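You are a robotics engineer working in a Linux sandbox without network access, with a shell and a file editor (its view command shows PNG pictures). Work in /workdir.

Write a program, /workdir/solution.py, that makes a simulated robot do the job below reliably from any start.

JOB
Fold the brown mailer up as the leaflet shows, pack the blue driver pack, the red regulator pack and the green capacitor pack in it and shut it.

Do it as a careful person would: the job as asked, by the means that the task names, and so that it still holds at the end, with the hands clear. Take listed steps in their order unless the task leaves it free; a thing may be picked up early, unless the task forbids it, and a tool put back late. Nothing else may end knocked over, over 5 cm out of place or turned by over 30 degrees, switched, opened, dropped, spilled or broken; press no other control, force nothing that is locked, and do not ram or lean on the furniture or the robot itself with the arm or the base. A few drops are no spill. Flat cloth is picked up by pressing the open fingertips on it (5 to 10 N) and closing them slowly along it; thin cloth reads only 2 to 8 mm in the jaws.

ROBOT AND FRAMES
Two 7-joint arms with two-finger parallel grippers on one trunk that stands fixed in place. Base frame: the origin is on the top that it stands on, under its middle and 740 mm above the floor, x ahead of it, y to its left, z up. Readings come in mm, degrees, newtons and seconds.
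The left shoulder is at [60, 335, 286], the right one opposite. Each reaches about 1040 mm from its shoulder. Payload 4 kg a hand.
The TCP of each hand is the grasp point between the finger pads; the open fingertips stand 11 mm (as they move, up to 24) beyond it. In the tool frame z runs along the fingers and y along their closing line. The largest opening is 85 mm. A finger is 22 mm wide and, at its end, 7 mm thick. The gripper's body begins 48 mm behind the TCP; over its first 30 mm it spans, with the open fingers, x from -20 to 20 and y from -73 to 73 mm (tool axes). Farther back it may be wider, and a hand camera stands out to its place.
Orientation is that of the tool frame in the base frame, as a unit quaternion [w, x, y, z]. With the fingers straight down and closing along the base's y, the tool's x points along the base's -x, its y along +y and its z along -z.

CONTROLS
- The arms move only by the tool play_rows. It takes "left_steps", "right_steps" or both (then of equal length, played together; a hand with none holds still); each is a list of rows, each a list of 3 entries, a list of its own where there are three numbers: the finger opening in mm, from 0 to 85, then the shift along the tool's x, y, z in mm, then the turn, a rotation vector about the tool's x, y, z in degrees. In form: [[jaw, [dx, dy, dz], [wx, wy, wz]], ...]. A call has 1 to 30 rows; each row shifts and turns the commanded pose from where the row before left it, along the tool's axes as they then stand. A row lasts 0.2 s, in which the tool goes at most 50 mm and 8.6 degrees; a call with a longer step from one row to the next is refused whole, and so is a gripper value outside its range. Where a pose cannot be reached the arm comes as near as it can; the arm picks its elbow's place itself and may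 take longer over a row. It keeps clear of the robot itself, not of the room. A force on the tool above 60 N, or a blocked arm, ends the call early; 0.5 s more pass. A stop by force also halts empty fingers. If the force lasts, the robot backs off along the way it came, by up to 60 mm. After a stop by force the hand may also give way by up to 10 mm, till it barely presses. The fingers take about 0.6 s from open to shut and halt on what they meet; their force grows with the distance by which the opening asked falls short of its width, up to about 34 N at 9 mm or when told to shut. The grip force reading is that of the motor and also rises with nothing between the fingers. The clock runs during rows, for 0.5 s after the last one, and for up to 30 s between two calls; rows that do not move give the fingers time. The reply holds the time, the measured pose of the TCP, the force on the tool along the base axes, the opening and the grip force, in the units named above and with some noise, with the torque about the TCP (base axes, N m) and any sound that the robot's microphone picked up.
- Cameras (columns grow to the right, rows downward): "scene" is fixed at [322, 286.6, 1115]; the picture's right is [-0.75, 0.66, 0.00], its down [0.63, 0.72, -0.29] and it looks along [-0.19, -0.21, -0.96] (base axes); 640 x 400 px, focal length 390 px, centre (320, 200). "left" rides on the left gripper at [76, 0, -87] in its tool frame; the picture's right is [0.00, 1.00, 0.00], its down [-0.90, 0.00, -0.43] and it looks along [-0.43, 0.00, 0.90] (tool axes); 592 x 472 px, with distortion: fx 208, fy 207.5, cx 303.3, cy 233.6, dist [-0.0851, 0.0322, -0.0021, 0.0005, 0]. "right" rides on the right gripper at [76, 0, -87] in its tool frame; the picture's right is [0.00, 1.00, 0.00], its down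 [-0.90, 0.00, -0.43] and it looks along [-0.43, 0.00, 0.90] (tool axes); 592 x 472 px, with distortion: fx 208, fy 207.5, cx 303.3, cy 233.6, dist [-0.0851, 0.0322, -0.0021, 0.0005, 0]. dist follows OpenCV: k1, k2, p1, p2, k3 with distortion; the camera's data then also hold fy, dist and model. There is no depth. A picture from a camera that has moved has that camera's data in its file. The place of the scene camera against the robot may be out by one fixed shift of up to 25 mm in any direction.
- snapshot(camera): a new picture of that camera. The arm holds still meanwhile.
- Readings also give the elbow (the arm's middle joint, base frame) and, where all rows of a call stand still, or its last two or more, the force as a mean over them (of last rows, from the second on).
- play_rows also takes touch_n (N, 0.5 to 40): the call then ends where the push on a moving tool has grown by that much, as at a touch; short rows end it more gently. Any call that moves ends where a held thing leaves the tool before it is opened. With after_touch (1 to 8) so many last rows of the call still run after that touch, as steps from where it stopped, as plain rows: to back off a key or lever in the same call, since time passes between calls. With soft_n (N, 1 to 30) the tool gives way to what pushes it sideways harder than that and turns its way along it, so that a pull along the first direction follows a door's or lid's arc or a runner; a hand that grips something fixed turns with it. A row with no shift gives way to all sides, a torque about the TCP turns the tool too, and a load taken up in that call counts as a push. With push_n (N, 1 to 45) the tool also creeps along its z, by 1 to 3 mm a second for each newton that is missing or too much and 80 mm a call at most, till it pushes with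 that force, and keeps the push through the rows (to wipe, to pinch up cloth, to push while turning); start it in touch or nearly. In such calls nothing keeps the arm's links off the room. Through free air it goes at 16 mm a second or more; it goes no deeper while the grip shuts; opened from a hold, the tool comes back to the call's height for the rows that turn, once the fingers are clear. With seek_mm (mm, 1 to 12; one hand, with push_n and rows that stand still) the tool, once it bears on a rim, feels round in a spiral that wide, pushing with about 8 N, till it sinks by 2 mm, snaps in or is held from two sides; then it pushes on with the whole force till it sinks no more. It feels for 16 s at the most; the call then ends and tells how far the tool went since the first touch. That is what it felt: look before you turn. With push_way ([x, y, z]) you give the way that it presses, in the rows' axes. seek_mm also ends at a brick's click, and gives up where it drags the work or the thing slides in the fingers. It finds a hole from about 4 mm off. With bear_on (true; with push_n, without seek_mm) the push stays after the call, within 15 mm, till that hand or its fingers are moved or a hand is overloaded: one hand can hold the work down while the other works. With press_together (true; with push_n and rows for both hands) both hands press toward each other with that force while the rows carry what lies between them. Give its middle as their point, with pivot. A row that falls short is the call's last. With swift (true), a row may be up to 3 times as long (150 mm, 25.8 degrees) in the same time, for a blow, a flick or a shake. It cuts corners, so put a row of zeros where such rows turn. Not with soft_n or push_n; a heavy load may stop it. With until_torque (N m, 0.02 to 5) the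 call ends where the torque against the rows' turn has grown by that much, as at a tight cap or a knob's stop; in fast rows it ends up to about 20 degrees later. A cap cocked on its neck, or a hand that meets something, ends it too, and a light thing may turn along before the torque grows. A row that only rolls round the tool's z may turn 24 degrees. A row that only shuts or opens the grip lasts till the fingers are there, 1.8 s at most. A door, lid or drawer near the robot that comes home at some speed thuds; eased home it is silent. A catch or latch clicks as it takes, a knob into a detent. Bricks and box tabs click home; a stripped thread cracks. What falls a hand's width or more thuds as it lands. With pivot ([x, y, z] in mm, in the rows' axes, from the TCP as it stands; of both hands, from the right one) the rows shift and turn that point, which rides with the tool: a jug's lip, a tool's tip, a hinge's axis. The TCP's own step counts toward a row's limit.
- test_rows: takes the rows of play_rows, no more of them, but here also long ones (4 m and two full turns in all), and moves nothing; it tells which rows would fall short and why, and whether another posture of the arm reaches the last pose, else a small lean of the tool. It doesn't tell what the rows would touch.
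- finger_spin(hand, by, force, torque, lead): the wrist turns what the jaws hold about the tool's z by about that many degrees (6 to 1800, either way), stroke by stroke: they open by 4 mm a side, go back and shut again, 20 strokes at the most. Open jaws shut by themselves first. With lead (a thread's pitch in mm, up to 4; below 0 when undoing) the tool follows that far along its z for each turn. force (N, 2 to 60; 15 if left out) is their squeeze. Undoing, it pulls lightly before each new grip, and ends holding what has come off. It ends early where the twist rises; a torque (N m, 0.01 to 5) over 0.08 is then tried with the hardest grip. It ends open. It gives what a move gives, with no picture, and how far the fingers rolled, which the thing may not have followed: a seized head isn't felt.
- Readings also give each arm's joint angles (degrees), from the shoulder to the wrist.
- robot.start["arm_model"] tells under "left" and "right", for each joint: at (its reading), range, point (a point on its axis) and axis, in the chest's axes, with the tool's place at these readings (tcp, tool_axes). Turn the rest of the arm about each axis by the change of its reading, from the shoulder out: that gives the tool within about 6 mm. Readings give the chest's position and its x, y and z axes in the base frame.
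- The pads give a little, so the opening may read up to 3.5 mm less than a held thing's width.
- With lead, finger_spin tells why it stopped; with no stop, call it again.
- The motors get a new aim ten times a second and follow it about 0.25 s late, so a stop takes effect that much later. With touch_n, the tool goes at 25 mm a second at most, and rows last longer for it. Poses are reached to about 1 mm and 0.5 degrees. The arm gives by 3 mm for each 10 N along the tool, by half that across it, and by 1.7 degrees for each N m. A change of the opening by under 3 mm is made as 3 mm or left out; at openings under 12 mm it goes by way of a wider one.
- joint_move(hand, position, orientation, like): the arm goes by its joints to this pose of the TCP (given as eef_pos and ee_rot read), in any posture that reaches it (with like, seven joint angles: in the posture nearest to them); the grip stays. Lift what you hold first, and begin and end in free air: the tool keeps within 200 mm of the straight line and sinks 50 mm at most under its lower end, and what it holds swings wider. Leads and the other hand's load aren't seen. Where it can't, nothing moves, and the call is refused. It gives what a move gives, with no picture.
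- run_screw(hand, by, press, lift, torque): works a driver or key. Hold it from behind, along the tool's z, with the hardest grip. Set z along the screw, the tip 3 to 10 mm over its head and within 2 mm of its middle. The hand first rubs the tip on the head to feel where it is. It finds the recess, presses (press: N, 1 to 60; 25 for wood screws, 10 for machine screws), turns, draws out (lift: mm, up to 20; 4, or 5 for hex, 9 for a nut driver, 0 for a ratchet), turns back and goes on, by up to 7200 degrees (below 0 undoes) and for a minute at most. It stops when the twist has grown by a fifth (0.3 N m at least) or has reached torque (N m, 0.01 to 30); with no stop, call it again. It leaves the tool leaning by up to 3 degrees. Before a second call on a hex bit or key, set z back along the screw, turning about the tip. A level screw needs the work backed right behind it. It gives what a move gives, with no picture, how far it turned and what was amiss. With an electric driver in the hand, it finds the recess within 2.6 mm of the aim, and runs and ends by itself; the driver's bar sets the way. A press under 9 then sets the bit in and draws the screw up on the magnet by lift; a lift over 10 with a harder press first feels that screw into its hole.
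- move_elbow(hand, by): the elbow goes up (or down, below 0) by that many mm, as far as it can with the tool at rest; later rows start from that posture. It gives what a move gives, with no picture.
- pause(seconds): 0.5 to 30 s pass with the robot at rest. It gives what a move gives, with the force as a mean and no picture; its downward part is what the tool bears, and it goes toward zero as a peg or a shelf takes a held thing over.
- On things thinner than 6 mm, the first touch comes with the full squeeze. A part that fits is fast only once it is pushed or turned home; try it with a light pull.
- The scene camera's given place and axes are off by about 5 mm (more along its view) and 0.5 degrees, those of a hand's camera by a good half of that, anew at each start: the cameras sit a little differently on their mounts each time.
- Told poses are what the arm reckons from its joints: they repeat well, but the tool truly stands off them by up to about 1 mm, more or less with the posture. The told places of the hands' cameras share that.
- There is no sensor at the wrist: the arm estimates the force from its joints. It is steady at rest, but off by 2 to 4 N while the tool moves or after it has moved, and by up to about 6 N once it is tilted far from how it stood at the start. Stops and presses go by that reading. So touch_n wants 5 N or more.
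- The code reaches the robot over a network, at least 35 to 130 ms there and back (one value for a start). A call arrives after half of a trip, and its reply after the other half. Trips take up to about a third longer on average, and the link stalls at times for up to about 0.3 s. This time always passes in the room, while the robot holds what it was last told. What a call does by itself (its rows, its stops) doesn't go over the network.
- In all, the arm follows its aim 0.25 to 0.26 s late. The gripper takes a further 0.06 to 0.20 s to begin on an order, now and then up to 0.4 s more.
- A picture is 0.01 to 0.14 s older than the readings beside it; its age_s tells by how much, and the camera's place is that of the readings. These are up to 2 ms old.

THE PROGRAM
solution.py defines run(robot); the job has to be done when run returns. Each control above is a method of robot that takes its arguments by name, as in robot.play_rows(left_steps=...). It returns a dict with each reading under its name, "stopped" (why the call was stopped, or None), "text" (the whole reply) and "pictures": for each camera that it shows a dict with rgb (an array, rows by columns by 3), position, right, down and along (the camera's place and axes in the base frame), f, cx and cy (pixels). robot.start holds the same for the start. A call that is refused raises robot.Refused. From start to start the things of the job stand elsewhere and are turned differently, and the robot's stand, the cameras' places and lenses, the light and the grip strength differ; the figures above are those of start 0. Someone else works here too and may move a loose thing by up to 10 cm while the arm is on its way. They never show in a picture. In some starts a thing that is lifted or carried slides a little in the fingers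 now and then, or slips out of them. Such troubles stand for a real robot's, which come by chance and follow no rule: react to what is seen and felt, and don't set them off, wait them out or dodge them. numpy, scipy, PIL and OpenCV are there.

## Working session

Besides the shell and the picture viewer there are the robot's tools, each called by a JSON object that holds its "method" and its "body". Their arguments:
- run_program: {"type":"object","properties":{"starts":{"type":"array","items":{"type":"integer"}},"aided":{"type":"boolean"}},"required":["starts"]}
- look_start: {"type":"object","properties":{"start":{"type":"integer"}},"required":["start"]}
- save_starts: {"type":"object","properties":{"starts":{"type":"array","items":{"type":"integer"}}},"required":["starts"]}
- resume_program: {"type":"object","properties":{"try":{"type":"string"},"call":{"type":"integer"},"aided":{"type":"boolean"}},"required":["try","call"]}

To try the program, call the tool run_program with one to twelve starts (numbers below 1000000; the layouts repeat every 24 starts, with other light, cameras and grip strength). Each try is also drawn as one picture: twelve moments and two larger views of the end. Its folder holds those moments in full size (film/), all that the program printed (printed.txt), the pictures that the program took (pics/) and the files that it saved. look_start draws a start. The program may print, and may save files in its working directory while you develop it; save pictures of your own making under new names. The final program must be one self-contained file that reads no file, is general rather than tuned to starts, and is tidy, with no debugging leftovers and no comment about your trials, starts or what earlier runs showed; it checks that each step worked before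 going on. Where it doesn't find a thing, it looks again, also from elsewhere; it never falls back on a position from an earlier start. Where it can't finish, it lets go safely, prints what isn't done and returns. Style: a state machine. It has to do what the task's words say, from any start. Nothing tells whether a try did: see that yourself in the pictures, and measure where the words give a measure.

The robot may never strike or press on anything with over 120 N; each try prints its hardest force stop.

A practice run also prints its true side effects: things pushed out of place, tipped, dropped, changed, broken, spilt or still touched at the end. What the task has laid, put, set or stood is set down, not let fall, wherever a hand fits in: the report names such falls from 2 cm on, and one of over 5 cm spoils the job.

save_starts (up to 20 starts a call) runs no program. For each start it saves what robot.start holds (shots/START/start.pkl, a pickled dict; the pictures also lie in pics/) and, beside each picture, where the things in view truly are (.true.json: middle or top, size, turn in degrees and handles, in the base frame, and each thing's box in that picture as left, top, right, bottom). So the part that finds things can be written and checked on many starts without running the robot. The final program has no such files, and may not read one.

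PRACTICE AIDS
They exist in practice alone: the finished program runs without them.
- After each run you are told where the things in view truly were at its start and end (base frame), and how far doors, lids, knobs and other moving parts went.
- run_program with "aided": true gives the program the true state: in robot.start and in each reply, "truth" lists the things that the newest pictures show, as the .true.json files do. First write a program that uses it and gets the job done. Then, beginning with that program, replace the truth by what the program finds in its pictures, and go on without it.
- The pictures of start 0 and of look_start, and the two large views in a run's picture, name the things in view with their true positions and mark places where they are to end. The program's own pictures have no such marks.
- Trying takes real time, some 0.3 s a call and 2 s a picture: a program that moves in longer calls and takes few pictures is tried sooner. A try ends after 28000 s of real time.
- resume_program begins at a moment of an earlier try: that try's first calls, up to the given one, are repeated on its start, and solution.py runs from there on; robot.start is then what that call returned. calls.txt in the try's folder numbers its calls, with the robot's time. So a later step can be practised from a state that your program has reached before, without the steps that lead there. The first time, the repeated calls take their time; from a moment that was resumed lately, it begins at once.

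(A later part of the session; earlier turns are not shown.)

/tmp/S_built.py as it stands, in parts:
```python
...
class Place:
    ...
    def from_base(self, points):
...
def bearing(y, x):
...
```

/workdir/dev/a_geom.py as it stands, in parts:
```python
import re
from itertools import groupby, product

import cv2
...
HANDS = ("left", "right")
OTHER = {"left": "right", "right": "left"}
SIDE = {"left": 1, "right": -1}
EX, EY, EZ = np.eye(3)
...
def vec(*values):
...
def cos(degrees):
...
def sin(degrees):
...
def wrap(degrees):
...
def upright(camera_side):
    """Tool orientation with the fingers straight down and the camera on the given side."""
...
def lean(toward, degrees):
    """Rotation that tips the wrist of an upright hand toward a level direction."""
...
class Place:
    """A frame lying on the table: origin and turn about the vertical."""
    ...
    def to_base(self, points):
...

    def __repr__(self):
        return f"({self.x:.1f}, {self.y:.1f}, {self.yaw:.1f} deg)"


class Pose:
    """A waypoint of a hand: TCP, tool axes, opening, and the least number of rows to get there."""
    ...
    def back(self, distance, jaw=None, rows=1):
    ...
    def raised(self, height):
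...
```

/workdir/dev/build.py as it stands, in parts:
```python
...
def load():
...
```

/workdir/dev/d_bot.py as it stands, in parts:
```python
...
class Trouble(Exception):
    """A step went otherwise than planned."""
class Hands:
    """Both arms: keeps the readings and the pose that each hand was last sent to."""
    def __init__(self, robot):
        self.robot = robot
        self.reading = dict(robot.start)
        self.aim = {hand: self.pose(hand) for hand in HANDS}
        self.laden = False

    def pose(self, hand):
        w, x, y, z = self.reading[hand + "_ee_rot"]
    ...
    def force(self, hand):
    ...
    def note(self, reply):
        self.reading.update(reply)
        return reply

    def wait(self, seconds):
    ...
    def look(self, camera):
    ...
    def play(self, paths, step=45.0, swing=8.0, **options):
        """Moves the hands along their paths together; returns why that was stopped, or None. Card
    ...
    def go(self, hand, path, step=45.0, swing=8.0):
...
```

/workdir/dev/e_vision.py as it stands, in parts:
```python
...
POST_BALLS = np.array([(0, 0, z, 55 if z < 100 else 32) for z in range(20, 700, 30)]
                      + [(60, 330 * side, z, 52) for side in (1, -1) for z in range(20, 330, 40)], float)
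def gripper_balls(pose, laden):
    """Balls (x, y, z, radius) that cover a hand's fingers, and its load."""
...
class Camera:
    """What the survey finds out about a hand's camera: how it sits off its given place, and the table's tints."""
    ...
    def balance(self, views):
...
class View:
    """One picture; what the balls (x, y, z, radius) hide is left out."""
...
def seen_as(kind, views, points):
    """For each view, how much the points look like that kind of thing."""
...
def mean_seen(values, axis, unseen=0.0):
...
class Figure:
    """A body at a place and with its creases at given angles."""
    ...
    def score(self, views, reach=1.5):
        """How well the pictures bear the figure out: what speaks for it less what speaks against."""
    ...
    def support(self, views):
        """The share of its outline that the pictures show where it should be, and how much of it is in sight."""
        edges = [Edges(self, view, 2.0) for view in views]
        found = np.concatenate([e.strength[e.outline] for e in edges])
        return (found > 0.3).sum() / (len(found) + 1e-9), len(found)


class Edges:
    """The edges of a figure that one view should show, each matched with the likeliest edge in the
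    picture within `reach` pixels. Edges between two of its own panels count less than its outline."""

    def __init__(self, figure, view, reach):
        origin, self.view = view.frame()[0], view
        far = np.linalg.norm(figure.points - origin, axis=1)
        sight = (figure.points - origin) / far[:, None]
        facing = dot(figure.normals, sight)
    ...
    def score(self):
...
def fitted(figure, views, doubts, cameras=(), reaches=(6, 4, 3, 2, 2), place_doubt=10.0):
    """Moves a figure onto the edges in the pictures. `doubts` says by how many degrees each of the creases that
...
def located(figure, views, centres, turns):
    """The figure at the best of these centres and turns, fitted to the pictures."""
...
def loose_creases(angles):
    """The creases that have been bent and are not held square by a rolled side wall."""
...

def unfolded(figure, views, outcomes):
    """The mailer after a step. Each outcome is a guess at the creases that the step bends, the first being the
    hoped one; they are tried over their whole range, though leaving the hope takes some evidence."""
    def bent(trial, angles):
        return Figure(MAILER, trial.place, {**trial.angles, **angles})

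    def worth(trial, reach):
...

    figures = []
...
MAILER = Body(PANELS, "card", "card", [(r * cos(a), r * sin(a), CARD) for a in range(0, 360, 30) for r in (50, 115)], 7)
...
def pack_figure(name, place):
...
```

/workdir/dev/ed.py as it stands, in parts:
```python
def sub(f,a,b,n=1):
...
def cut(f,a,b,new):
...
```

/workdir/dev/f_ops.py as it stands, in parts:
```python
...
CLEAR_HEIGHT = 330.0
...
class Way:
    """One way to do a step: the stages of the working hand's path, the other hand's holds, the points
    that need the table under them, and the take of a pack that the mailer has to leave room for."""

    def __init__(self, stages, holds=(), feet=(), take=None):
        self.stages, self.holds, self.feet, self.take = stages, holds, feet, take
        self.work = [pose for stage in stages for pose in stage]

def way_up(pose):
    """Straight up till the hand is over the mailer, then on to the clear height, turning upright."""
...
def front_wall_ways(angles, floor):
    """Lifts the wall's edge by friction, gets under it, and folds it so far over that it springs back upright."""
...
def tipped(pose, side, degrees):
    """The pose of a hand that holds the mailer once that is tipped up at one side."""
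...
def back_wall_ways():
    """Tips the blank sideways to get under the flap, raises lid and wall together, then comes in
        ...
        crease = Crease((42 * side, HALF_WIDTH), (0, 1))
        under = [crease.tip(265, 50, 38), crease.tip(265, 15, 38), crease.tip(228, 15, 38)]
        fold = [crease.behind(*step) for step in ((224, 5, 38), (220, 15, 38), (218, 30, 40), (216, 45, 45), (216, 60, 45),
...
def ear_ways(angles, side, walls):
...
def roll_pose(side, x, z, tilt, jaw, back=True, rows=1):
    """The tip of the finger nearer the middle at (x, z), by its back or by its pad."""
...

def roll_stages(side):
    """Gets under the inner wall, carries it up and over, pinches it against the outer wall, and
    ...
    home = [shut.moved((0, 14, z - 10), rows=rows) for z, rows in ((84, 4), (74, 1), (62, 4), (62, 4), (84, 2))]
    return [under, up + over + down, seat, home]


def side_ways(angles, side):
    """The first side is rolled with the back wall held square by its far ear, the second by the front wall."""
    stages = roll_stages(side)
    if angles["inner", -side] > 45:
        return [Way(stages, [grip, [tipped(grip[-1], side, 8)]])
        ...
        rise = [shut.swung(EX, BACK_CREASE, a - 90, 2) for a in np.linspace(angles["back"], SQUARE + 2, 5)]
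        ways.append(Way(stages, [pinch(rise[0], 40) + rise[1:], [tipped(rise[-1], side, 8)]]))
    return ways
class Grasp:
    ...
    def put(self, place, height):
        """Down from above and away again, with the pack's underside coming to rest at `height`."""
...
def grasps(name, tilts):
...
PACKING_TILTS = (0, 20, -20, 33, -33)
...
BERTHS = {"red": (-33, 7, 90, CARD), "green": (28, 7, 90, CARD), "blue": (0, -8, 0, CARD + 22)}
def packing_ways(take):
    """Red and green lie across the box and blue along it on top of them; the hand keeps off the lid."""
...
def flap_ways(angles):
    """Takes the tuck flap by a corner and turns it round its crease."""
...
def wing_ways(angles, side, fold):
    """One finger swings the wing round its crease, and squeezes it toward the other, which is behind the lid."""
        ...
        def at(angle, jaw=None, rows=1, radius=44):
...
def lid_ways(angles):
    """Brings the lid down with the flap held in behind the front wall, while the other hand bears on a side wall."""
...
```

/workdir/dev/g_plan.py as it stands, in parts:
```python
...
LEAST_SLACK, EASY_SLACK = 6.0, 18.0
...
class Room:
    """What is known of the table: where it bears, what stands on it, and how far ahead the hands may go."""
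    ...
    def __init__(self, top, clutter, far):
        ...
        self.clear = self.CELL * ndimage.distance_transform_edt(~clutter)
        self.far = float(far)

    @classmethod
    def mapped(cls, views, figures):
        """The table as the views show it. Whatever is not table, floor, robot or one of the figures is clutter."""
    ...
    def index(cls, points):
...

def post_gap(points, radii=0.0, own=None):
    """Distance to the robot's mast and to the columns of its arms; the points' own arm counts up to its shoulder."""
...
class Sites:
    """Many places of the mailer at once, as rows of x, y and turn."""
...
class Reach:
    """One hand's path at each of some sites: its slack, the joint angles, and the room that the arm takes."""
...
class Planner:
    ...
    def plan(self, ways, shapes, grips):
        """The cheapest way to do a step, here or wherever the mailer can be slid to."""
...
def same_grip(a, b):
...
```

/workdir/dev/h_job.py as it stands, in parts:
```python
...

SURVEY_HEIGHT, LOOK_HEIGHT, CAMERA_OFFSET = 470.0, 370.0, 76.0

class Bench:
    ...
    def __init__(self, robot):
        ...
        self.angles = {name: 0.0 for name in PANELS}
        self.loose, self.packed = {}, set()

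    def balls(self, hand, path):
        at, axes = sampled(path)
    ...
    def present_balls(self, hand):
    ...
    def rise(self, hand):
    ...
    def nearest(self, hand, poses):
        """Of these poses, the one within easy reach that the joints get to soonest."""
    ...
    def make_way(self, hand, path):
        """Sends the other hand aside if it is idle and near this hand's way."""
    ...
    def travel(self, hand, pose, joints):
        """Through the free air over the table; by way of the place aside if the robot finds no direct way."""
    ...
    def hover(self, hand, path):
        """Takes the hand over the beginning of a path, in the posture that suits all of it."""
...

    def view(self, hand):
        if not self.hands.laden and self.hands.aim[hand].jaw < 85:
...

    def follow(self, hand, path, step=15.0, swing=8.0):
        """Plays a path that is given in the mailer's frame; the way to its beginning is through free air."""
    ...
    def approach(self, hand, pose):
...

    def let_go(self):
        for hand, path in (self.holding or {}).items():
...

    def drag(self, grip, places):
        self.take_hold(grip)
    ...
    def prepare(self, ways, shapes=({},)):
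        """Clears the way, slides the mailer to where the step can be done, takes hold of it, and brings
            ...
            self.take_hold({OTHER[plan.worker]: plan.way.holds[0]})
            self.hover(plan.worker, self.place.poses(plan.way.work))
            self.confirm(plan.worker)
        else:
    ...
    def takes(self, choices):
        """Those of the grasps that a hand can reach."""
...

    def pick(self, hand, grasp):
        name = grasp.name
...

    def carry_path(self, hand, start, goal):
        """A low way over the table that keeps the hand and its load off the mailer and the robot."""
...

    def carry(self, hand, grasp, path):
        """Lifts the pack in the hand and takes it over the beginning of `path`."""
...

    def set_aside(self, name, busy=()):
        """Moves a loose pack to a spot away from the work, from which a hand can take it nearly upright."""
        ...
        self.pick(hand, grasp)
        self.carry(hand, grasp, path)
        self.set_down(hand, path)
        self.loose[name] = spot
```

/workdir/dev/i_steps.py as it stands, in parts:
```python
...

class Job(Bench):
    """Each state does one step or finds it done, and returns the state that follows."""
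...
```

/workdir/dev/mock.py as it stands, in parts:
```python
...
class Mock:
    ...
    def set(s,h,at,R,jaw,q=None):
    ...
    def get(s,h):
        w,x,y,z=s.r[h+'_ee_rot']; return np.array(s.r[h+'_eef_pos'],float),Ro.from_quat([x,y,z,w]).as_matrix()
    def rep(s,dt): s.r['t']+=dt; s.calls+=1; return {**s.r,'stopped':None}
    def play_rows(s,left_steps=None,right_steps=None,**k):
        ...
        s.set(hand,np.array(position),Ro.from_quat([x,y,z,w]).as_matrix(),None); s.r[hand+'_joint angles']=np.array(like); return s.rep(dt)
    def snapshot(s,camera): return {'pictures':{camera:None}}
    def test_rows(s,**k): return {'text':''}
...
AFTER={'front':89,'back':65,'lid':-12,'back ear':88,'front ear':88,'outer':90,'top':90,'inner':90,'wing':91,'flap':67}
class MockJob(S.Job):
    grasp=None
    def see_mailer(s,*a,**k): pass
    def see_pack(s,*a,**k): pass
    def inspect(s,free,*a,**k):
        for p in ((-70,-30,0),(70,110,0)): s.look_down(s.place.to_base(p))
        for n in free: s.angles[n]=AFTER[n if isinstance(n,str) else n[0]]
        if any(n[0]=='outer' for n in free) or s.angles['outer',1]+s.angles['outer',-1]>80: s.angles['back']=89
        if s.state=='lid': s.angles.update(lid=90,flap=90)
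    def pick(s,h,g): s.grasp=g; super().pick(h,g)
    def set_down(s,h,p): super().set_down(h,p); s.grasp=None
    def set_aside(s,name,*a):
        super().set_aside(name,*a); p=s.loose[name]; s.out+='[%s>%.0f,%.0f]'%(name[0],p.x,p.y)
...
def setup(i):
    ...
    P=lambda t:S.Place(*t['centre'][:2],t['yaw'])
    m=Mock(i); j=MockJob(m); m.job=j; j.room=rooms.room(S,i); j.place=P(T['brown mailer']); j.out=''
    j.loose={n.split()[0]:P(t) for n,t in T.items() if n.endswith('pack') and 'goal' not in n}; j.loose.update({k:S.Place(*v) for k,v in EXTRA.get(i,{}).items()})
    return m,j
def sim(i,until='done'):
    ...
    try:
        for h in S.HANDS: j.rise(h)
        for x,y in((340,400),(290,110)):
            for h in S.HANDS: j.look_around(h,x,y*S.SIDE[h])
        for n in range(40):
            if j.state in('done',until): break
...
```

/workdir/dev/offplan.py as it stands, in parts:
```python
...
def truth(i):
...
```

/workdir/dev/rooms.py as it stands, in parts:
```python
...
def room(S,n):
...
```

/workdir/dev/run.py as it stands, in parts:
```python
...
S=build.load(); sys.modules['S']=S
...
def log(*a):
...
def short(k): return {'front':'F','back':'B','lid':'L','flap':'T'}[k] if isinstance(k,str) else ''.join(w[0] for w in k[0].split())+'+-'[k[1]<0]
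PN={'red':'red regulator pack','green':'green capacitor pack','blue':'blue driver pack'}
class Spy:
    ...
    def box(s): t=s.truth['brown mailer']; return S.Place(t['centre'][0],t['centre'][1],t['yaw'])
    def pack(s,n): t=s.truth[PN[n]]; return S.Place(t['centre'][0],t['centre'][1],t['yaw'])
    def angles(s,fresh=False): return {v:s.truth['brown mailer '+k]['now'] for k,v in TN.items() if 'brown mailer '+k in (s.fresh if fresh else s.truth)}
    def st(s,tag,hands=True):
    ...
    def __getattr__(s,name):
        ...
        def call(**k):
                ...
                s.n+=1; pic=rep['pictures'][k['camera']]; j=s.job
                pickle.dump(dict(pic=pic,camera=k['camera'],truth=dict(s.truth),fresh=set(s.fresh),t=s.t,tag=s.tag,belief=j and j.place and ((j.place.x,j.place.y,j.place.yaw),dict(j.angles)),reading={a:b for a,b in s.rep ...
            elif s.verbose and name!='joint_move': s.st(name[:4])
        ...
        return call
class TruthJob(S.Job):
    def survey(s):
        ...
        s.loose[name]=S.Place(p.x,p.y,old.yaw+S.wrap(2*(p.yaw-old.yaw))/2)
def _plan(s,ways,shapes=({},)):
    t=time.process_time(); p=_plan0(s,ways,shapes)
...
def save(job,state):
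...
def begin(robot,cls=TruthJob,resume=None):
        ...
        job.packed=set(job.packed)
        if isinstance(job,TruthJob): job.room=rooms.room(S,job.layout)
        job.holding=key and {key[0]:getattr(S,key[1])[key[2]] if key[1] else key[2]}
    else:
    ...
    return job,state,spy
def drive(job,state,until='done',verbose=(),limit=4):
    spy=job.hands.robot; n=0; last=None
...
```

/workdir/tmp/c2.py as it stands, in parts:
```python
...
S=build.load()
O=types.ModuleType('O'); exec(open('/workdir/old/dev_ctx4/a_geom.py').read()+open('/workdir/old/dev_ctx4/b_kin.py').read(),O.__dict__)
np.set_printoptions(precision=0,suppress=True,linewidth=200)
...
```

View /workdir/tmp/a.png

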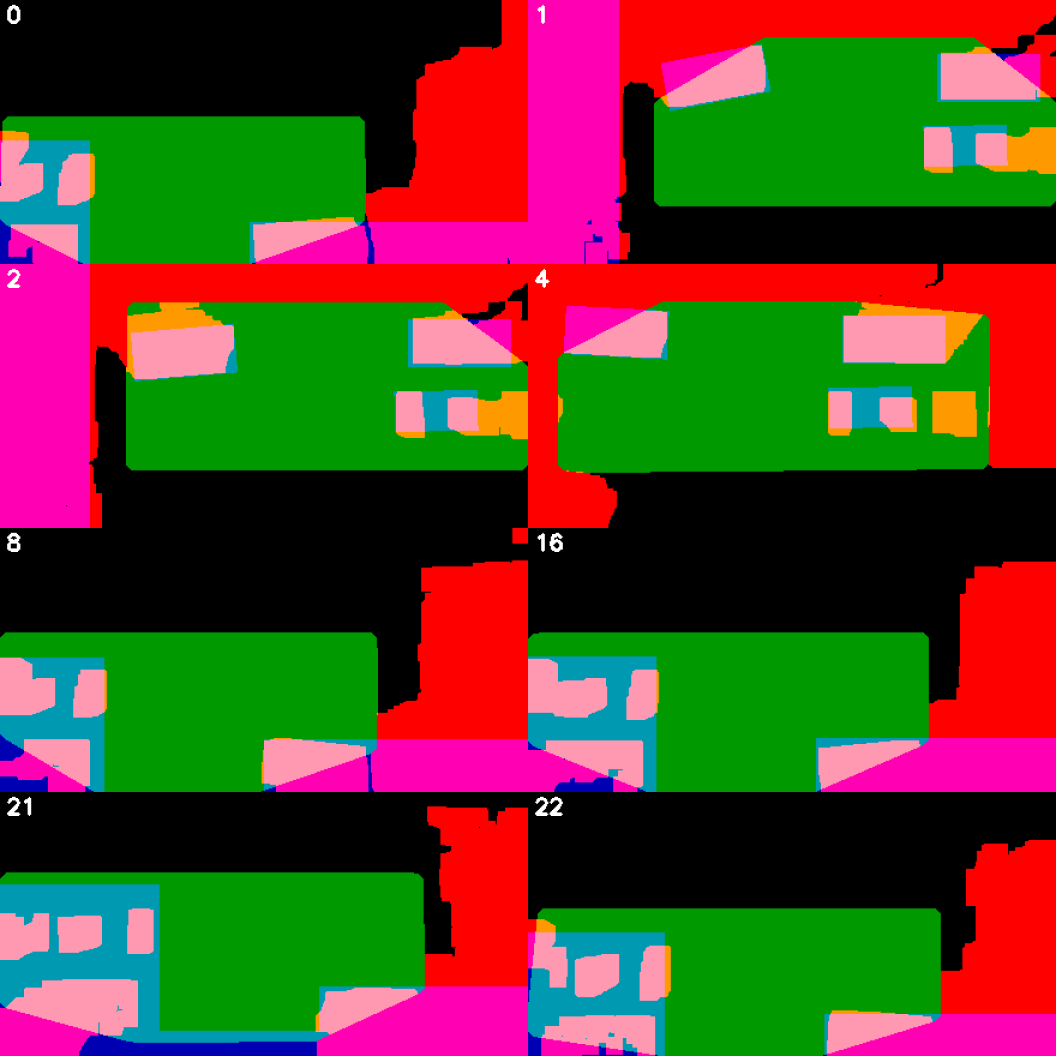

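```bash
cd /workdir
python3 - <<'E'
import sys; sys.path.insert(0,'dev')
from ed import *
sub('a_geom.py','import re\n','import re\nfrom collections import Counter\n')
sub('g_plan.py','''        self.far = float(far)
''','''        self.far, self.ends = float(far), (self.cells()[top, 1].min(), self.cells()[top, 1].max())
''')
sub('d_bot.py','''        self.laden = False

''','''        self.laden, self.clicks = False, 0

''')
sub('d_bot.py','''        self.reading.update(reply)
''','''        self.reading.update(reply)
        self.clicks += "".join(re.findall("heard.*", reply["text"])).count("click")
''')
cut('h_job.py','SURVEY_HEIGHT,','    def balls(','''STATIONS = ((340, 400), (290, 110))
SURVEY_HEIGHT, EYE_HEIGHT = 470.0, 440.0
CAMERA_PLACE = vec(76, 0, -87)


class Bench:
    """What the robot believes about the things on the table, and the moves that all steps share."""

    def __init__(self, robot):
        self.hands = Hands(robot)
        self.arms = {hand: Arm(hand, robot.start) for hand in HANDS}
        self.cameras = {hand: Camera() for hand in HANDS}
        self.room = self.place = self.holding = self.fetching = None
        self.angles, self.outcomes = dict.fromkeys(PANELS, 0.0), [{}]
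        self.loose, self.packed = {}, set()

''')
cut('h_job.py','    def view(self','    def follow(self','''    # -- looking

    def view(self, hand):
        if not self.hands.laden and self.hands.aim[hand].jaw < 85:
            self.hands.go(hand, [self.hands.aim[hand].moved(jaw=85, rows=3)])
        picture, other = self.hands.look(hand), OTHER[hand]
        arms = {arm: np.column_stack([self.present_balls(arm), ARM_BALLS]) for arm in HANDS}
        return View(picture, self.cameras[hand], np.vstack([
            POST_BALLS, arms[hand][:8], gripper_balls(self.hands.pose(hand), self.hands.laden),
            arms[other], gripper_balls(self.hands.pose(other), False)]))

    def look_around(self, hand, x, y):
        """Four views from one station, with the hand rolled by a quarter turn between them."""
        spot = vec(x, y, SURVEY_HEIGHT)
        out = bearing(*(spot - self.arms[hand].shoulder)[1::-1])
        poses = [Pose(spot, upright((cos(out + a), sin(out + a))), 85) for a in (-135, -45, 45, 135)]
        first, joints = self.nearest(hand, [poses[0], poses[-1]])
        self.travel(hand, first, joints)
        views = [self.view(hand)]
        for pose in poses[1:] if first is poses[0] else poses[-2::-1]:
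            self.hands.go(hand, [pose], swing=23)
            views.append(self.view(hand))
        return views

    def look_everywhere(self, attempt):
        """Views of the whole table, from other stations at each attempt."""
        ahead, aside = ((0, 0), (60, -50), (-40, 30))[attempt % 3]
        for hand in HANDS:
            self.rise(hand)
        return [view for x, y in STATIONS for hand in HANDS
                for view in self.look_around(hand, x + ahead, (y + aside) * SIDE[hand])]

    def look_at(self, point, ahead):
        """Views of a point from so far ahead of it, one by each hand that can get to its own side of it."""
        middle = np.clip(point[1], self.room.ends[0] + 150, self.room.ends[1] - 150)
        goals = {}
        for hand in HANDS:
            eye = vec(np.clip(point[0] + ahead, 200, 470), middle + 150 * SIDE[hand], EYE_HEIGHT)
            out = (eye - point) * (1, 1, 0) + 0.1 * EX
            tilt = lean(out, min(bearing(np.linalg.norm(out), EYE_HEIGHT), 24))
            poses = [Pose(eye - axes @ CAMERA_PLACE, axes, 85)
                     for axes in (tilt @ upright((cos(a), sin(a))) for a in range(0, 360, 30))]
            poses = [pose for pose in poses if pose.at[0] > 165 and SIDE[hand] * (pose.at[1] - middle) > 105
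                     and Reach(self.arms[hand], self.room, [pose, pose], Sites([0, 0, 0])).slack[0] >= LEAST_SLACK]
            if poses:
                goals[hand] = self.nearest(hand, poses)
        for hand in sorted(goals, key=lambda hand: SIDE[hand] * (self.hands.pose(hand).at[1] - middle)):
            self.travel(hand, *goals[hand])
        return [self.view(hand) for hand in goals]

    def figure(self, angles=()):
        return Figure(MAILER, self.place, {**self.angles, **dict(angles)})

    def expect(self, hope, *others):
        """Notes the creases that the coming step should bend, and how else it might end."""
        self.outcomes = [hope, {name: self.angles[name] for name in hope}, *others]

    def mailer_in(self, views, reach):
        """The mailer as these views show it, sought within `reach` of where it was; None if they do not."""
        figure = unfolded(self.figure(), views, self.outcomes)
        if not figure.borne_out(views, 0.8):
            found = [located(self.figure(outcome), views, spots(self.place.origin, reach, 15), range(0, 360, 6))
                     for outcome in self.outcomes]
            place = max(found, key=lambda trial: trial.score(views)).place
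            moved = unfolded(Figure(MAILER, place, self.angles), views, self.outcomes)
            figure = max(figure, moved, key=lambda trial: trial.score(views))
        return figure if figure.borne_out(views, 0.72) else None

    def inspect(self):
        """Finds the mailer and the angles of its creases; whatever is not as hoped gets a second look."""
        views = self.look_at(self.place.origin, 40)
        figure = self.mailer_in(views, 150)
        if figure is None or any(abs(figure.angles[name] - angle) > 12 for name, angle in self.outcomes[0].items()):
            views += self.look_at((figure or self).place.origin, 180 if self.place.x < 340 else -140)
            figure = self.mailer_in(views, 150)
        if figure is None:
            views = self.look_everywhere(self.visits["recover"])
            figure = self.mailer_in(views, 600)
        if figure is None:
            raise Trouble("the mailer is not to be seen")
        self.place, self.angles, self.outcomes = figure.place, squared(figure.angles), [{}]
        for name in self.loose:
            self.see_pack(name, views, 130, 0.75)
        return views

    def confirm(self, hand):
        """Looks whether the mailer still lies where the step was planned for, and takes up small shifts."""
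        views = [self.view(hand)]
        figure = fitted(self.figure(), views, dict.fromkeys(loose_creases(self.angles), 2.0), place_doubt=4.0)
        share, count = figure.support(views)
        if count > 30:
            if share < 0.55 or not figure.place.near(self.place, 15, 6):
                raise Trouble("the mailer is not where it was")
            self.place = figure.place

    def see_pack(self, name, views, reach, share=0.6):
        """Seeks a loose pack within `reach` of where it was, and says whether it was found."""
        known = self.loose.get(name, Place(250, 0, 0))
        figure = located(pack_figure(name, known), views, spots(known.origin, reach, 10), range(0, 180, 12))
        found = figure.borne_out(views, share) and figure.colourful(views)
        if found:
            self.loose[name] = Place(figure.place.x, figure.place.y, known.yaw + wrap(2 * (figure.place.yaw - known.yaw)) / 2)
        return found

    def see_packed(self, name, views):
        """Counts a pack as packed if enough of its colour shows inside the mailer, and says whether it does."""
        length, width, height = PACKS[name]
        inside = self.place.to_base(list(product(range(-80, 81, 4), range(-48, 49, 4), [BERTHS[name][3] + height])))
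        if 16 * mean_seen(seen_as(name, views, inside), 0).sum() > 0.2 * length * width:
            del self.loose[name]
            self.packed.add(name)
        return name in self.packed

    def find_pack(self, name, views):
        """Looks for a pack that got away: in the mailer, where it was last, and then all over the table."""
        if not (self.angles["inner", 1] == 90 and self.see_packed(name, views)
                or self.see_pack(name, self.look_at(self.loose[name].origin, 60), 200)
                or self.see_pack(name, self.look_everywhere(self.visits["recover"]), 1500)):
            raise Trouble(f"the {name} pack is not to be seen")

    # -- holding the mailer

''')
cut('h_job.py','    def let_go(self','    def drag(self','''    def withdraw(self, hand, jaw):
        opened = self.hands.aim[hand].moved(jaw=jaw, rows=4 if jaw else 1)
        away = [opened.back(75), *way_up(opened.back(75))]
        self.make_way(hand, away)
        self.hands.go(hand, [opened, *away])

    def let_go(self):
        for hand, path in (self.holding or {}).items():
            if self.hands.aim[hand].at[2] < CLEAR_HEIGHT - 10:
                self.withdraw(hand, path[0].jaw)
        self.holding = None

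    def back_off(self):
        """Takes both hands out of the work, the one that holds the mailer last."""
        if self.hands.laden:
            self.put_back()
        for hand in HANDS:
            aim = self.hands.aim[hand]
            if hand not in (self.holding or {}) and aim.at[2] < CLEAR_HEIGHT - 10:
                self.withdraw(hand, aim.jaw if self.hands.width(hand) < aim.jaw + 1 else min(self.hands.width(hand) + 25, 85))
        self.let_go()

    def take_hold(self, grip):
        """Holds the mailer as `grip` says (a path for each hand in it), unless that is so already."""
        if same_grip(grip, self.holding):
            return
        self.let_go()
        for hand, path in grip.items():
            self.hover(hand, self.place.poses(path))
            self.confirm(hand)
            self.holding = {**(self.holding or {}), hand: path}
            self.follow(hand, path, 12)
            if path[-1].jaw < path[0].jaw and not 1.0 < self.hands.width(hand) < 9.0:
                raise Trouble("the fingers did not get the card")
        self.holding = grip

    def check_bearing(self, hand):
        if self.hands.force(hand)[2] < 10:
            raise Trouble("the holding hand does not bear on the mailer")

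''')
sub('h_job.py','''            self.hover(plan.worker, self.place.poses(plan.way.work))
''','''            self.angles.update(plan.way.held)
            self.hover(plan.worker, self.place.poses(plan.way.work))
''')
cut('h_job.py','    def pick(self','    def carry_path','''    def check_load(self):
        hand, grasp = self.fetching
        if abs(self.hands.width(hand) + 1.5 - grasp.width) > 5:
            raise Trouble(f"the fingers do not have the {grasp.name} pack")

    def pick(self, hand, grasp):
        name, self.fetching = grasp.name, (hand, grasp)
        planned = self.loose[name]
        self.hover(hand, planned.poses(grasp.take))
        self.approach(hand, planned.poses([grasp.take[0].moved((0, 0, 40))])[0])
        if not (self.see_pack(name, [self.view(hand)], 130) and self.loose[name].near(planned, 25, 20)):
            raise Trouble(f"the {name} pack is not where it was")
        self.hands.go(hand, self.loose[name].poses(grasp.take), 25)
        self.check_load()
        self.hands.laden = True

''')
cut('h_job.py','    def carry(self','    def set_aside','''    def carry(self, hand, path):
        """Lifts the pack in the hand and takes it over the beginning of `path`."""
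        start = self.hands.aim[hand].raised(path[0].at[2])
        self.hands.go(hand, [start], 30)
        route = self.carry_path(hand, start, path[0])
        if route is None:
            self.hover(hand, path)
            self.approach(hand, path[0])
        else:
            self.make_way(hand, route)
            self.hands.go(hand, route, 30)

    def set_down(self, hand, path, highest=14.0):
        """Lowers the pack until it touches, which may be so much above the expected height, and lets go."""
        over, down, opened, away = path
        self.hands.go(hand, [over])
        stopped = self.hands.play({hand: [down.moved((0, 0, -2))]}, 5, touch_n=8)
        if self.hands.width(hand) < 8 or stopped and self.hands.pose(hand).at[2] - down.at[2] > highest:
            raise Trouble("the pack did not get down to its place")
        self.hands.laden = False
        self.hands.go(hand, [self.hands.aim[hand].moved(jaw=max(opened.jaw, self.hands.width(hand) + 8), rows=5), away], 25)
        self.rise(hand)

    def put_back(self):
        """Returns the pack to where it was taken from; one that is gone is sought under the hand."""
        hand, grasp = self.fetching
        if self.hands.width(hand) > 8:
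            path = grasp.put(self.loose[grasp.name], 0)
            self.carry(hand, path)
            self.set_down(hand, path, np.inf)
        else:
            self.hands.laden = False
            self.loose[grasp.name] = Place(*self.hands.pose(hand).at[:2], 0)

''')
sub('h_job.py','''        self.carry(hand, grasp, path)
        self.set_down(hand, path)
        self.loose[name] = spot
''','''        self.carry(hand, path)
        self.set_down(hand, path)
        self.loose[name], self.fetching = spot, None
''')
sub('h_job.py','''        self.loose, self.packed = {}, set()
''','''        self.loose, self.packed, self.visits = {}, set(), Counter()
''')
sub('a_geom.py','''    def __repr__''','''    def near(self, other, distance, degrees):
        return np.linalg.norm(self.origin - other.origin) < distance and abs(wrap(self.yaw - other.yaw)) < degrees

    def __repr__''')
sub('e_vision.py','''        return (found > 0.3).sum() / (len(found) + 1e-9), len(found)
''','''        return (found > 0.3).sum() / (len(found) + 1e-9), len(found)

    def borne_out(self, views, share):
        found, count = self.support(views)
        return found >= share and count >= 25

    def colourful(self, views):
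        """Whether its colour shows on it."""
        points = (self.points - 2 * self.body.step * self.out)[self.points[:, 2] >= self.points[:, 2].max() - 0.1]
        return mean_seen(seen_as(self.body.colour, views, points), None) > 0.15
''')
sub('e_vision.py','''def unfolded(''','''def squared(angles):
    """The angles with those that a rolled side wall fixes set square."""
    rolled = [side for side in (1, -1) if angles["outer", side] > 80 and sum(angles[name, side] for name in SIDE_PANELS) > 255]
    square = [*product(("front ear", "back ear", *SIDE_PANELS), rolled), *["front", "back"] * bool(rolled)]
    return {**angles, **{name: 90.0 for name in square if name != "back"}}


def unfolded(''')
sub('e_vision.py','''    square = [*product(("front ear", "back ear", *SIDE_PANELS), rolled), *["front", "back"] * bool(rolled)]
    return {**angles, **{name: 90.0 for name in square if name != "back"}}
''','''    return {**angles, **dict.fromkeys(product(("front ear", "back ear", *SIDE_PANELS), rolled), 90.0)}
''')
sub('g_plan.py','''def post_gap(''','''def spots(centre, reach, step):
    """Points on the table's level, so far apart and within `reach` of the centre."""
    stride = round(step / Room.CELL)
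    cells = Room.cells()[::stride, ::stride].reshape(-1, 3)
    return cells[(np.linalg.norm(cells - centre, axis=1) < reach) & (np.abs(cells[:, 0] - 250) < 400)]


def post_gap(''')
sub('f_ops.py','''    """One way to do a step: the stages of the working hand's path, the other hand's holds, the points
    that need the table under them, and the take of a pack that the mailer has to leave room for."""

    def __init__(self, stages, holds=(), feet=(), take=None):
        self.stages, self.holds, self.feet, self.take = stages, holds, feet, take
''','''    """One way to do a step: the stages of the working hand's path, the other hand's holds and the angles that
    these set, the points that need the table under them, and the take of a pack that needs room."""

    def __init__(self, stages, holds=(), held=(), feet=(), take=None):
        self.stages, self.holds, self.held, self.feet, self.take = stages, holds, held, feet, take
''')
sub('f_ops.py','''[tipped(rise[-1], side, 8)]]))''','''[tipped(rise[-1], side, 8)]], {"back": 90.0}))''')
cut('i_steps.py','class Job',None,'''MOST_VISITS = 14
STEPS = {"survey": "finding the things", "make_room": "clearing the work place", "front_wall": "the front wall",
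         "back_wall": "the back wall", "ears": "the ears", "sides": "the side walls", "packs": "packing",
         "flap": "the tuck flap", "wings": "the lid wings", "lid": "shutting the lid"}


class Job(Bench):
    """Each state does one step or finds it done, and returns the state that follows."""

    current = "survey"

    def advance(self, state):
        self.visits[state] += 1
        self.current = state if state in STEPS else self.current
        if self.visits[state] > MOST_VISITS * (1 if state in STEPS else 2):
            return self.give_up()
        try:
            return getattr(self, state)()
        except Trouble as trouble:
            print(f"Trouble with {STEPS[self.current]}: {trouble}")
            return "recover"

    def recover(self):
        self.back_off()
        if self.current != "survey":
            views = self.inspect()
            if self.fetching:
                self.find_pack(self.fetching[1].name, views)
                self.fetching = None
        return self.current

    def give_up(self):
        try:
            self.back_off()
        except Trouble as trouble:
            print(f"Trouble with letting go: {trouble}")
        left = list(STEPS)[list(STEPS).index(self.current):]
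        print("Not done: " + ", ".join(STEPS[state] for state in left))
        return "done"

    def end_step(self, worker):
        self.rise(worker)
        self.let_go()
        return self.inspect()

    def nearer_side(self, sides):
        return max(sides, key=lambda side: side * self.place.axes[0, 0])

    def survey(self):
        """Finds the blank, which also sets the cameras right, then the packs and the free parts of the table."""
        views = self.look_everywhere(self.visits["survey"] - 1)
        for camera in self.cameras.values():
            camera.balance([view for view in views if view.camera is camera])
        blank = located(Figure(MAILER, Place(0, 0, 0), {}), views, spots(250 * EX, 900, 15), range(0, 360, 6))
        blank = fitted(blank, views, {}, list(self.cameras.values()), reaches=(4, 3, 2, 2, 1.5))
        if not blank.borne_out(views, 0.85):
            raise Trouble("the mailer is not to be seen")
        self.place = blank.place
        missing = [name for name in PACKS if not self.see_pack(name, views, 1500)]
        if missing:
            raise Trouble(f"the {missing[0]} pack is not to be seen")
        self.room = Room.mapped(views, [blank, *[pack_figure(*pack) for pack in self.loose.items()]])
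        return "make_room"

    def make_room(self):
        """Packs that lie close to the robot's posts are fetched while the blank is still flat."""
        name = next((name for name in self.loose if not self.takes(grasps(name, PACKING_TILTS))), None)
        if name is None:
            return "front_wall"
        self.set_aside(name)
        return "make_room"

    def front_wall(self):
        if self.angles["front"] > 83:
            return "back_wall"
        floor = (-2.5, -1.5, 0.0)[self.visits["front_wall"] % 3]
        way, worker = self.prepare(front_wall_ways(self.angles, floor), [{"front": a} for a in (20, 90, 150)])
        self.expect({"front": 89, ("front ear", 1): -24, ("front ear", -1): -24})
        self.follow(worker, way.work)
        self.end_step(worker)
        return "front_wall"

    def back_wall(self):
        if self.angles["back"] > 52:
            return "ears"
        way, worker = self.prepare(back_wall_ways(), [{"back": a} for a in (8, 30, 60, 90, 130)])
        (under, fold), (grip, tipping, hold), holder = way.stages, way.holds, OTHER[worker]
        self.expect({"back": 65, "lid": -14})
        self.follow(holder, tipping, 5, 3)
        self.follow(worker, under, 20)
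        self.follow(holder, grip[-1:], 5, 3)
        self.let_go()
        self.holding = {worker: under}
        self.hover(holder, self.place.poses(hold))
        self.holding = {holder: hold}
        self.follow(holder, hold, 25)
        self.follow(worker, fold, 25)
        self.end_step(worker)
        return "back_wall"

    def ears(self):
        open_ears = {side: [wall for wall in ("back", "front") if self.angles[wall + " ear", side] < 72] for side in (1, -1)}
        sides = [side for side in (1, -1) if open_ears[side]]
        if not sides:
            return "sides"
        side = self.nearer_side(sides)
        way, worker = self.prepare(ear_ways(self.angles, side, open_ears[side]))
        self.expect({(wall + " ear", side): 88 for wall in open_ears[side]})
        for stage in way.stages:
            self.follow(worker, stage, 20)
        self.end_step(worker)
        return "ears"

    def sides(self):
        sides = [side for side in (1, -1) if self.angles["inner", side] != 90]
        if not sides:
            return "packs"
        side = self.nearer_side(sides)
        chain = [(name, side) for name in SIDE_PANELS]
        self.expect(dict.fromkeys(["front", "back", ("front ear", side), ("back ear", side), *chain], 90),
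                    dict(zip(chain, (50, 56, 42)), back=self.angles["back"]))
        self.outcomes.reverse()
        shapes = [{("outer", side): a} for a in (10, 40, 70)] + [{"back": 90}]
        way, worker = self.prepare(side_ways(self.angles, side), shapes)
        self.outcomes.reverse()
        (under, roll, seat, home), (grip, tipping), holder = way.stages, way.holds, OTHER[worker]
        self.follow(holder, tipping, 5, 2)
        self.follow(worker, under, 20)
        self.follow(holder, [grip[-1].moved((0, 0, -1))], 5, 2)
        clicks = self.hands.clicks
        for stage in (roll, seat, home):
            self.follow(worker, stage)
        self.end_step(worker)
        return "ears"

    def packs(self):
        name = next((name for name in PACKS if name not in self.packed), None)
        if name is None:
            return "flap"
        ways = [way for take in self.takes(grasps(name, PACKING_TILTS)) for way in packing_ways(take)]
        if not ways:
            self.set_aside(name)
            return "packs"
        way, hand = self.prepare(ways)
        self.pick(hand, way.take.grasp)
        self.carry(hand, self.place.poses(way.work))
        self.check_load()
        self.confirm(hand)
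        self.set_down(hand, self.place.poses(way.work))
        if not self.see_packed(name, self.inspect()):
            raise Trouble(f"the {name} pack does not show in the mailer")
        self.fetching = None
        return "packs"

    def flap(self):
        if self.angles["flap"] > 55:
            return "wings"
        way, worker = self.prepare(flap_ways(self.angles))
        self.expect({"flap": 67})
        for stage in way.stages:
            self.follow(worker, stage, 20)
        self.end_step(worker)
        return "flap"

    def wings(self):
        sides = [side for side in (1, -1) if self.angles["wing", side] < 84]
        if not sides:
            return "lid"
        side = self.nearer_side(sides)
        way, worker = self.prepare(wing_ways(self.angles, side, 154))
        self.expect({("wing", side): 91})
        self.follow(worker, way.work)
        self.end_step(worker)
        return "wings"

    def lid(self):
        if self.angles["lid"] > 84:
            print("The mailer is folded, packed and shut.")
            return "done"
        way, worker = self.prepare(lid_ways(self.angles))
        push, tuck, shut = way.stages
        self.expect({"lid": 90, "flap": 90}, {"lid": 45, "flap": 70})
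        for stage in (push, tuck):
            self.check_bearing(OTHER[worker])
            self.follow(worker, stage)
        self.hands.play({worker: self.place.poses(shut)}, touch_n=14)
        self.hands.wait(7)
        self.hands.go(worker, [self.hands.aim[worker].moved((0, 0, 50), rows=8)])
        self.end_step(worker)
        return "lid"


def run(robot):
    job, state = Job(robot), "survey"
    while state != "done":
        state = job.advance(state)
''')
E
grep -h "heard\|click" runs/04[678]_start8/log.txt | head; grep -n -B3 -A3 "click" runs/046_start8/log.txt | cut -c1-200 | head -50
```

```text
   >>481 heard: click, click
   >>579 heard: click, click
10-466.5 play L[-244 -10 24] F[2 3 -0] g0 R[94 18 52] F[2 -0 2] g3 |274,262,2 y-124 t0| o-=8 t-=5 i-=4 o+=1
11-473.1 play L[-80 -9 49] F[0 0 3] g50 R[94 18 52] F[-1 0 1] g3 |273,263,2 y-123 t0| be-=90 o-=90 t-=100 i-=33 be+=91
12-475.4 play L[-90 -8 40] F[7 2 18] g20 R[94 18 52] F[0 1 -0] g3 |273,263,2 y-123 t0| o-=89 t-=81 i-=88 tab[-77.6   3.3]
13:   >>481 heard: click, click
14-481.2 play L[-95 -8 108] F[-1 1 -0] g26 R[94 18 52] F[1 -0 0] g3 |275,263,2 y-124 t0| o-=90 i-=99 be+=90 tab[-90.3   1.7]
15-484.8 play L[-95 5 108] F[1 2 1] g0 R[94 18 52] F[1 0 1] g3 |275,263,2 y-125 t0| t-=90 i-=90 tab[-90.3   0.6]
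16-486.7 play R[94 18 52] F[1 1 1] g3 |276,263,2 y-125 t0| be+=89
--
34-563.5 play L[242 -7 24] F[-0 -3 -1] g0 R[-55 -59 36] F[-1 -3 3] g3 |256,162,2 y47 t0| o+=9 t+=5 i+=4
35-570.1 play L[78 -7 49] F[-1 -1 2] g50 R[-54 -59 36] F[2 -0 5] g3 |257,162,2 y47 t0| fe+=90 be+=90 o+=90 t+=100 i+=32
36-572.4 play L[88 -7 41] F[-5 -1 16] g22 R[-56 -59 36] F[-1 -2 4] g3 |256,161,2 y47 t0| o+=89 t+=86 i+=80 tab[74.9  3.3]
37:   >>579 heard: click, click
38-578.6 play L[94 -6 109] F[0 -0 0] g26 R[-55 -59 36] F[1 -2 5] g3 |256,162,2 y47 t0| o+=90 t+=81 i+=99 tab[90.3  1.7]
39-582.2 play L[94 7 108] F[-1 -1 1] g0 R[-55 -59 36] F[-1 -1 4] g3 |256,162,2 y47 t0| t+=88 i+=91 tab[90.2  0.7]
40-584.1 play R[-55 -59 36] F[0 -2 3] g3 |256,162,2 y47 t0| 
```

```bash
cd /workdir; python3 - <<'E'
import sys; sys.path.insert(0,'dev')
from ed import *
cut('f_ops.py','def roll_stages','    under = [','''def roll_stages(angles, side):
    """Gets under the inner wall, carries it up and over, pinches it against the outer wall, and presses
    the tabs home. A side that is partly rolled already is taken up from where it stands."""
''')
sub('f_ops.py','''    return [under, up + over + down, seat, home]
''','''    if angles["inner", side] == 90:
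        return [[roll_pose(side, 58, z, 3, 52, False) for z in (120, 45)], down[2:], seat, home]
    if angles["outer", side] > 25:
        beside = [over[1].moved((side * x, 0, z), rows=rows) for x, z, rows in ((80, 70, 1), (80, -8, 1), (35, -8, 4))]
        return [beside[:2], beside[2:] + over[1:] + down, seat, home]
    return [under, up + over + down, seat, home]
''')
sub('f_ops.py','''    stages = roll_stages(side)
    if angles["inner", -side] > 45:''','''    stages = roll_stages(angles, side)
    if angles["inner", -side] == 90:''')
sub('h_job.py','''            self.angles.update(plan.way.held)
''','''            self.expect(plan.way.held)
            self.angles.update(plan.way.held)
''')
sub('f_ops.py','def __init__(self, stages, holds=(), held=(), feet=(), take=None):\n        self.stages, self.holds, self.held, self.feet, self.take = stages, holds, held, feet, take','def __init__(self, stages, holds=(), held=(), feet=(), take=None):\n        self.stages, self.holds, self.held, self.feet, self.take = stages, holds, dict(held), feet, take')
sub('h_job.py','self.loose, self.packed, self.visits = {}, set(), Counter()','self.loose, self.packed, self.latched, self.visits = {}, set(), set(), Counter()')
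cut('i_steps.py','    def sides(self)','    def packs(self)','''    def sides(self):
        """A side whose two tabs were not heard to click is pressed home once more."""
        sides = [side for side in (1, -1) if self.angles["inner", side] != 90 or side not in self.latched]
        if not sides:
            return "packs"
        side = self.nearer_side([side for side in sides if self.angles["outer", side] > 25] or sides)
        shapes = [{("outer", side): a} for a in (10, 40, 70)] + [{"back": 90}]
        way, worker = self.prepare(side_ways(self.angles, side), shapes)
        (under, *rolling), (grip, tipping), holder = way.stages, way.holds, OTHER[worker]
        chain, clicks = [(name, side) for name in SIDE_PANELS], self.hands.clicks
        self.expect(dict.fromkeys(["front", "back", ("front ear", side), ("back ear", side), *chain], 90),
                    dict(zip(chain, (50, 56, 42)), back=75))
        self.follow(holder, tipping, 5, 2)
        self.follow(worker, under, 20)
        self.follow(holder, [grip[-1].moved((0, 0, -1))], 5, 2)
        for stage in rolling:
            self.follow(worker, stage)
        if self.hands.clicks >= clicks + 2 or self.angles["inner", side] == 90:
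            self.latched.add(side)
        self.end_step(worker)
        return "ears"

''')
cut('run.py','class TruthJob','def _plan(','''def dplace(p,t,sym=360): return '(%+.1f %+.1f %+.1f)'%(p.x-t.x,p.y-t.y,(p.yaw-t.yaw+sym/2)%sym-sym/2)
class TruthJob(S.Job):
    # the real job, logging its beliefs against the truth
    def inspect(s):
        spy=s.hands.robot; spy.tag=('inspect',s.outcomes); hope=s.outcomes[0]; t=time.process_time(); V=super().inspect()
        if 'brown mailer' in spy.truth:
            T=spy.angles(); log('   inspect %d views %.0fs'%(len(V),time.process_time()-t),dplace(s.place,spy.box()),'sup%.2f/%d'%s.figure().support(V),' '.join('%s=%.0f%+.0f'%(short(k),T[k],s.angles[k]-T[k]) for k in T if k in hope or abs(s.angles[k]-T[k])>3),*[n+dplace(p,spy.pack(n),180) for n,p in s.loose.items() if PN[n] in spy.fresh and np.linalg.norm(p.origin-spy.pack(n).origin)>5])
        else: log('   inspect %d views'%len(V),s.place,'sup%.2f/%d'%s.figure().support(V),' '.join('%s=%.0f'%(short(k),s.angles[k]) for k in hope))
        return V
    def confirm(s,hand):
        spy=s.hands.robot; spy.tag='see'; p=s.place
        try: super().confirm(hand)
        finally:
            if 'brown mailer' in spy.truth:
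                e=np.linalg.norm(s.place.origin-spy.box().origin)
                if e>2.5 or abs(S.wrap(s.place.yaw-spy.box().yaw))>1.5 or s.place is p: log('   confirm %.0f'%spy.t,dplace(p,spy.box()),'>',dplace(s.place,spy.box()),'kept'*(s.place is p))
    def pick(s,hand,g):
        spy=s.hands.robot; spy.tag=('pack',g.name); p=s.loose[g.name]
        try: super().pick(hand,g)
        finally: log('   pick %.0f'%spy.t,g.name,hand,'tilt',g.tilt,'skew',g.skew,*([dplace(p,spy.pack(g.name),180),'>',dplace(s.loose[g.name],spy.pack(g.name),180)] if PN[g.name] in spy.truth else []),'w%.1f'%s.hands.width(hand))
    def see_packed(s,name,V):
        spy=s.hands.robot; r=super().see_packed(name,V); t=spy.truth.get(PN[name])
        log('   packed',name,r,*([s.place.from_base(t['centre']),'y%.0f'%S.wrap(t['yaw']-s.place.yaw),'t',t.get('tilt')] if t else [])); return r
    def survey(s):
        spy=s.hands.robot; spy.tag='survey'; r=super().survey()
        if 'brown mailer' in spy.truth: log('   survey',dplace(s.place,spy.box()),*[n+dplace(p,spy.pack(n),180) for n,p in s.loose.items() if PN[n] in spy.truth],'far',s.room.far)
        return r
S.print=lambda *a:(log('!!',*a),print(*a))
''')
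sub('run.py',"        if isinstance(job,TruthJob): job.room=rooms.room(S,job.layout)\n","")
cut('run.py','def drive(','START=','''def drive(job,state,until='done',verbose=(),troubles=6):
    spy=job.hands.robot; n=0; t=-9
    while state!=until and state!='done':
        n+=state=='recover'
        if n>troubles: log('too many troubles'); break
        if spy.t>t: save(job,state); spy.st('== '+state,state=='recover'); t=spy.t
        spy.verbose=state in verbose or verbose=='all'
        try: state=job.advance(state)
        except Exception: log(traceback.format_exc()); break
    save(job,state); spy.st('== end '+state,False); return state
''')
sub('run.py',"belief=j and j.place and ((j.place.x,j.place.y,j.place.yaw),dict(j.angles)),","belief=j and j.place and ((j.place.x,j.place.y,j.place.yaw),dict(j.angles)),cams=j and {h:(c.mount,c.table) for h,c in j.cameras.items()},")
cut('mock.py','AFTER=','    def pick(','''class MockJob(S.Job):
    grasp=None
    def view(s,h): s.hands.look(h)
    def confirm(s,*a,**k): pass
    def check_bearing(s,*a): pass
    def see_pack(s,*a,**k): return True
    def see_packed(s,n,v): del s.loose[n]; s.packed.add(n); return True
    def inspect(s):
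        if len(s.look_at(s.place.origin,40))<2: s.out+='(1view)'
        s.angles.update(s.outcomes[0]); s.outcomes=[{}]
        s.latched={d for d in(1,-1) if s.angles['inner',d]==90}
''')
sub('mock.py',"def rep(s,dt): s.r['t']+=dt; s.calls+=1; return {**s.r,'stopped':None}","def rep(s,dt): s.r['t']+=dt; s.calls+=1; return {**s.r,'stopped':None,'text':''}")
sub('mock.py',"return {'pictures':{camera:None}}","return {'pictures':{camera:None},'text':''}")
sub('mock.py',"""        for h in S.HANDS: j.rise(h)
        for x,y in((340,400),(290,110)):
            for h in S.HANDS: j.look_around(h,x,y*S.SIDE[h])
""","        j.look_everywhere(0)\n")
sub('mock.py',"j.room=rooms.room(S,i);","j.room=rooms.room(S,i)\n    if os.path.exists(f'/workdir/tmp/room{i}.pkl'): j.room.__dict__.update(pickle.load(open(f'/workdir/tmp/room{i}.pkl','rb')))\n   ")
sub('mock.py',"def set_down(s,h,p): super().set_down(h,p); s.grasp=None","def set_down(s,h,p,*a): super().set_down(h,p,*a); s.grasp=None")
E
dev/py dev/troom.py >/dev/null; time dev/py dev/mock.py 0 1 2 4 8 16 21 22
```

```text
The mailer is folded, packed and shut.
 0 t=1053 calls=290 cpu=13 [g>210,-360] fr:l11 ba:l1*1(201,98,-34) ea:l0*1(201,98,34)J[b>150,600] ea:r0*1(201,-102,138)J[g>120,150][g>90,480] si:r0*1(241,-82,108) si:l0*1(261,-302,86) pa:l0*1(261,-202,94) pa:l1 pa:l1J fl:r21*1(241,-262,101) wi:r3*1(181,-102,138) wi:r6*1(241,-102,-94) li:r3*1(261,-62,-94)
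The mailer is folded, packed and shut.
 1 t=968 calls=275 cpu=28 [b>240,480]J[r>0,-570] fr:r6*1(333,-189,3) ba:l1*1(373,-309,10) ea:l0*1(333,-309,93) ea:r0*1(333,-129,108) si:r0*1(313,-89,116) si:l0*1(313,-309,93) pa:r3J pa:r3 pa:l0*1(313,-209,93) fl:r16*1(293,-49,116) wi:r10*1(313,-49,123) wi:r4*1(213,-149,160) li:r0*1(373,-149,160)
The mailer is folded, packed and shut.
 2 t=978 calls=292 cpu=32 J[b>270,-270][g>90,510]J[b>0,-540] fr:r6*1(331,-226,1) ba:r2*2(251,-86,-142) ea:r0*1(251,-86,121) ea:l0*1(331,-306,91) si:r0*1(291,-126,121) si:r1*1(311,-126,-59) pa:r1*1(311,-126,-104) pa:l2J pa:r1J fl:r3*1(331,-66,-82) wi:r6*1(331,-66,-89) wi:r10*1(311,-66,144) li:r0*1(331,-66,174)
The mailer is folded, packed and shut.
 4 t=880 calls=253 cpu=24  fr:l3*1(357,267,-160)J[r>0,-600] ba:l2*1(337,207,12) ea:l0*1(237,127,35) ea:r0*1(337,287,80) si:l0*1(357,67,95) si:r1*1(297,307,118) pa:r0*1(297,207,118)J pa:l2 pa:l10 fl:l3*1(297,267,95) wi:r6*1(377,307,132) wi:r10*1(377,307,-152) li:l2
The mailer is folded, packed and shut.
 8 t=859 calls=246 cpu=12 J[b>0,540] fr:r6 ba:l1*1(237,60,-32) ea:l0*1(257,80,20) ea:r0*1(257,-60,162) si:r1*1(277,40,118) si:l0*1(317,40,88) pa:l1 pa:l0 pa:l4J fl:l4*1(277,80,65) wi:l3 wi:l4*1(197,80,5) li:r1*1(197,0,35)
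The mailer is folded, packed and shut.
16 t=772 calls=228 cpu=10 [g>210,-480] fr:l0 ba:l1*1(265,9,-21) ea:l0*1(245,89,24) ea:r0*1(285,-51,114) si:r0 si:l0*1(305,-51,84) pa:l0 pa:r2 pa:r5 fl:r16*1(285,-51,114) wi:r3 wi:l4*1(285,49,69) li:l3*1(305,49,84)
The mailer is folded, packed and shut.
22 t=896 calls=260 cpu=9 [b>240,-570][g>90,-540] fr:r2 ba:r5*1(216,-113,-149) ea:r1*1(216,-113,144) ea:l0*1(216,67,24) si:l1*1(216,107,46) si:r2*1(256,307,98) pa:l0*1(256,-33,98)J pa:r2 pa:r0 fl:r15*1(236,-113,114) wi:r3 wi:l0*1(116,107,144) li:l4*1(196,-13,144)
The mailer is folded, packed and shut.
21 t=775 calls=225 cpu=20  fr:r2 ba:l1*1(349,-119,-5) ea:r0*1(349,-119,-42) ea:l1*1(409,-99,-88) si:r0*1(349,-159,-65) si:l0*1(329,161,-118) pa:r1 pa:r2 pa:r5 fl:r3*1(409,101,-88) wi:r0 wi:l6 li:l3*1(349,101,-5)
real	1m19.452s
user	2m22.601s
sys	0m6.504s
```

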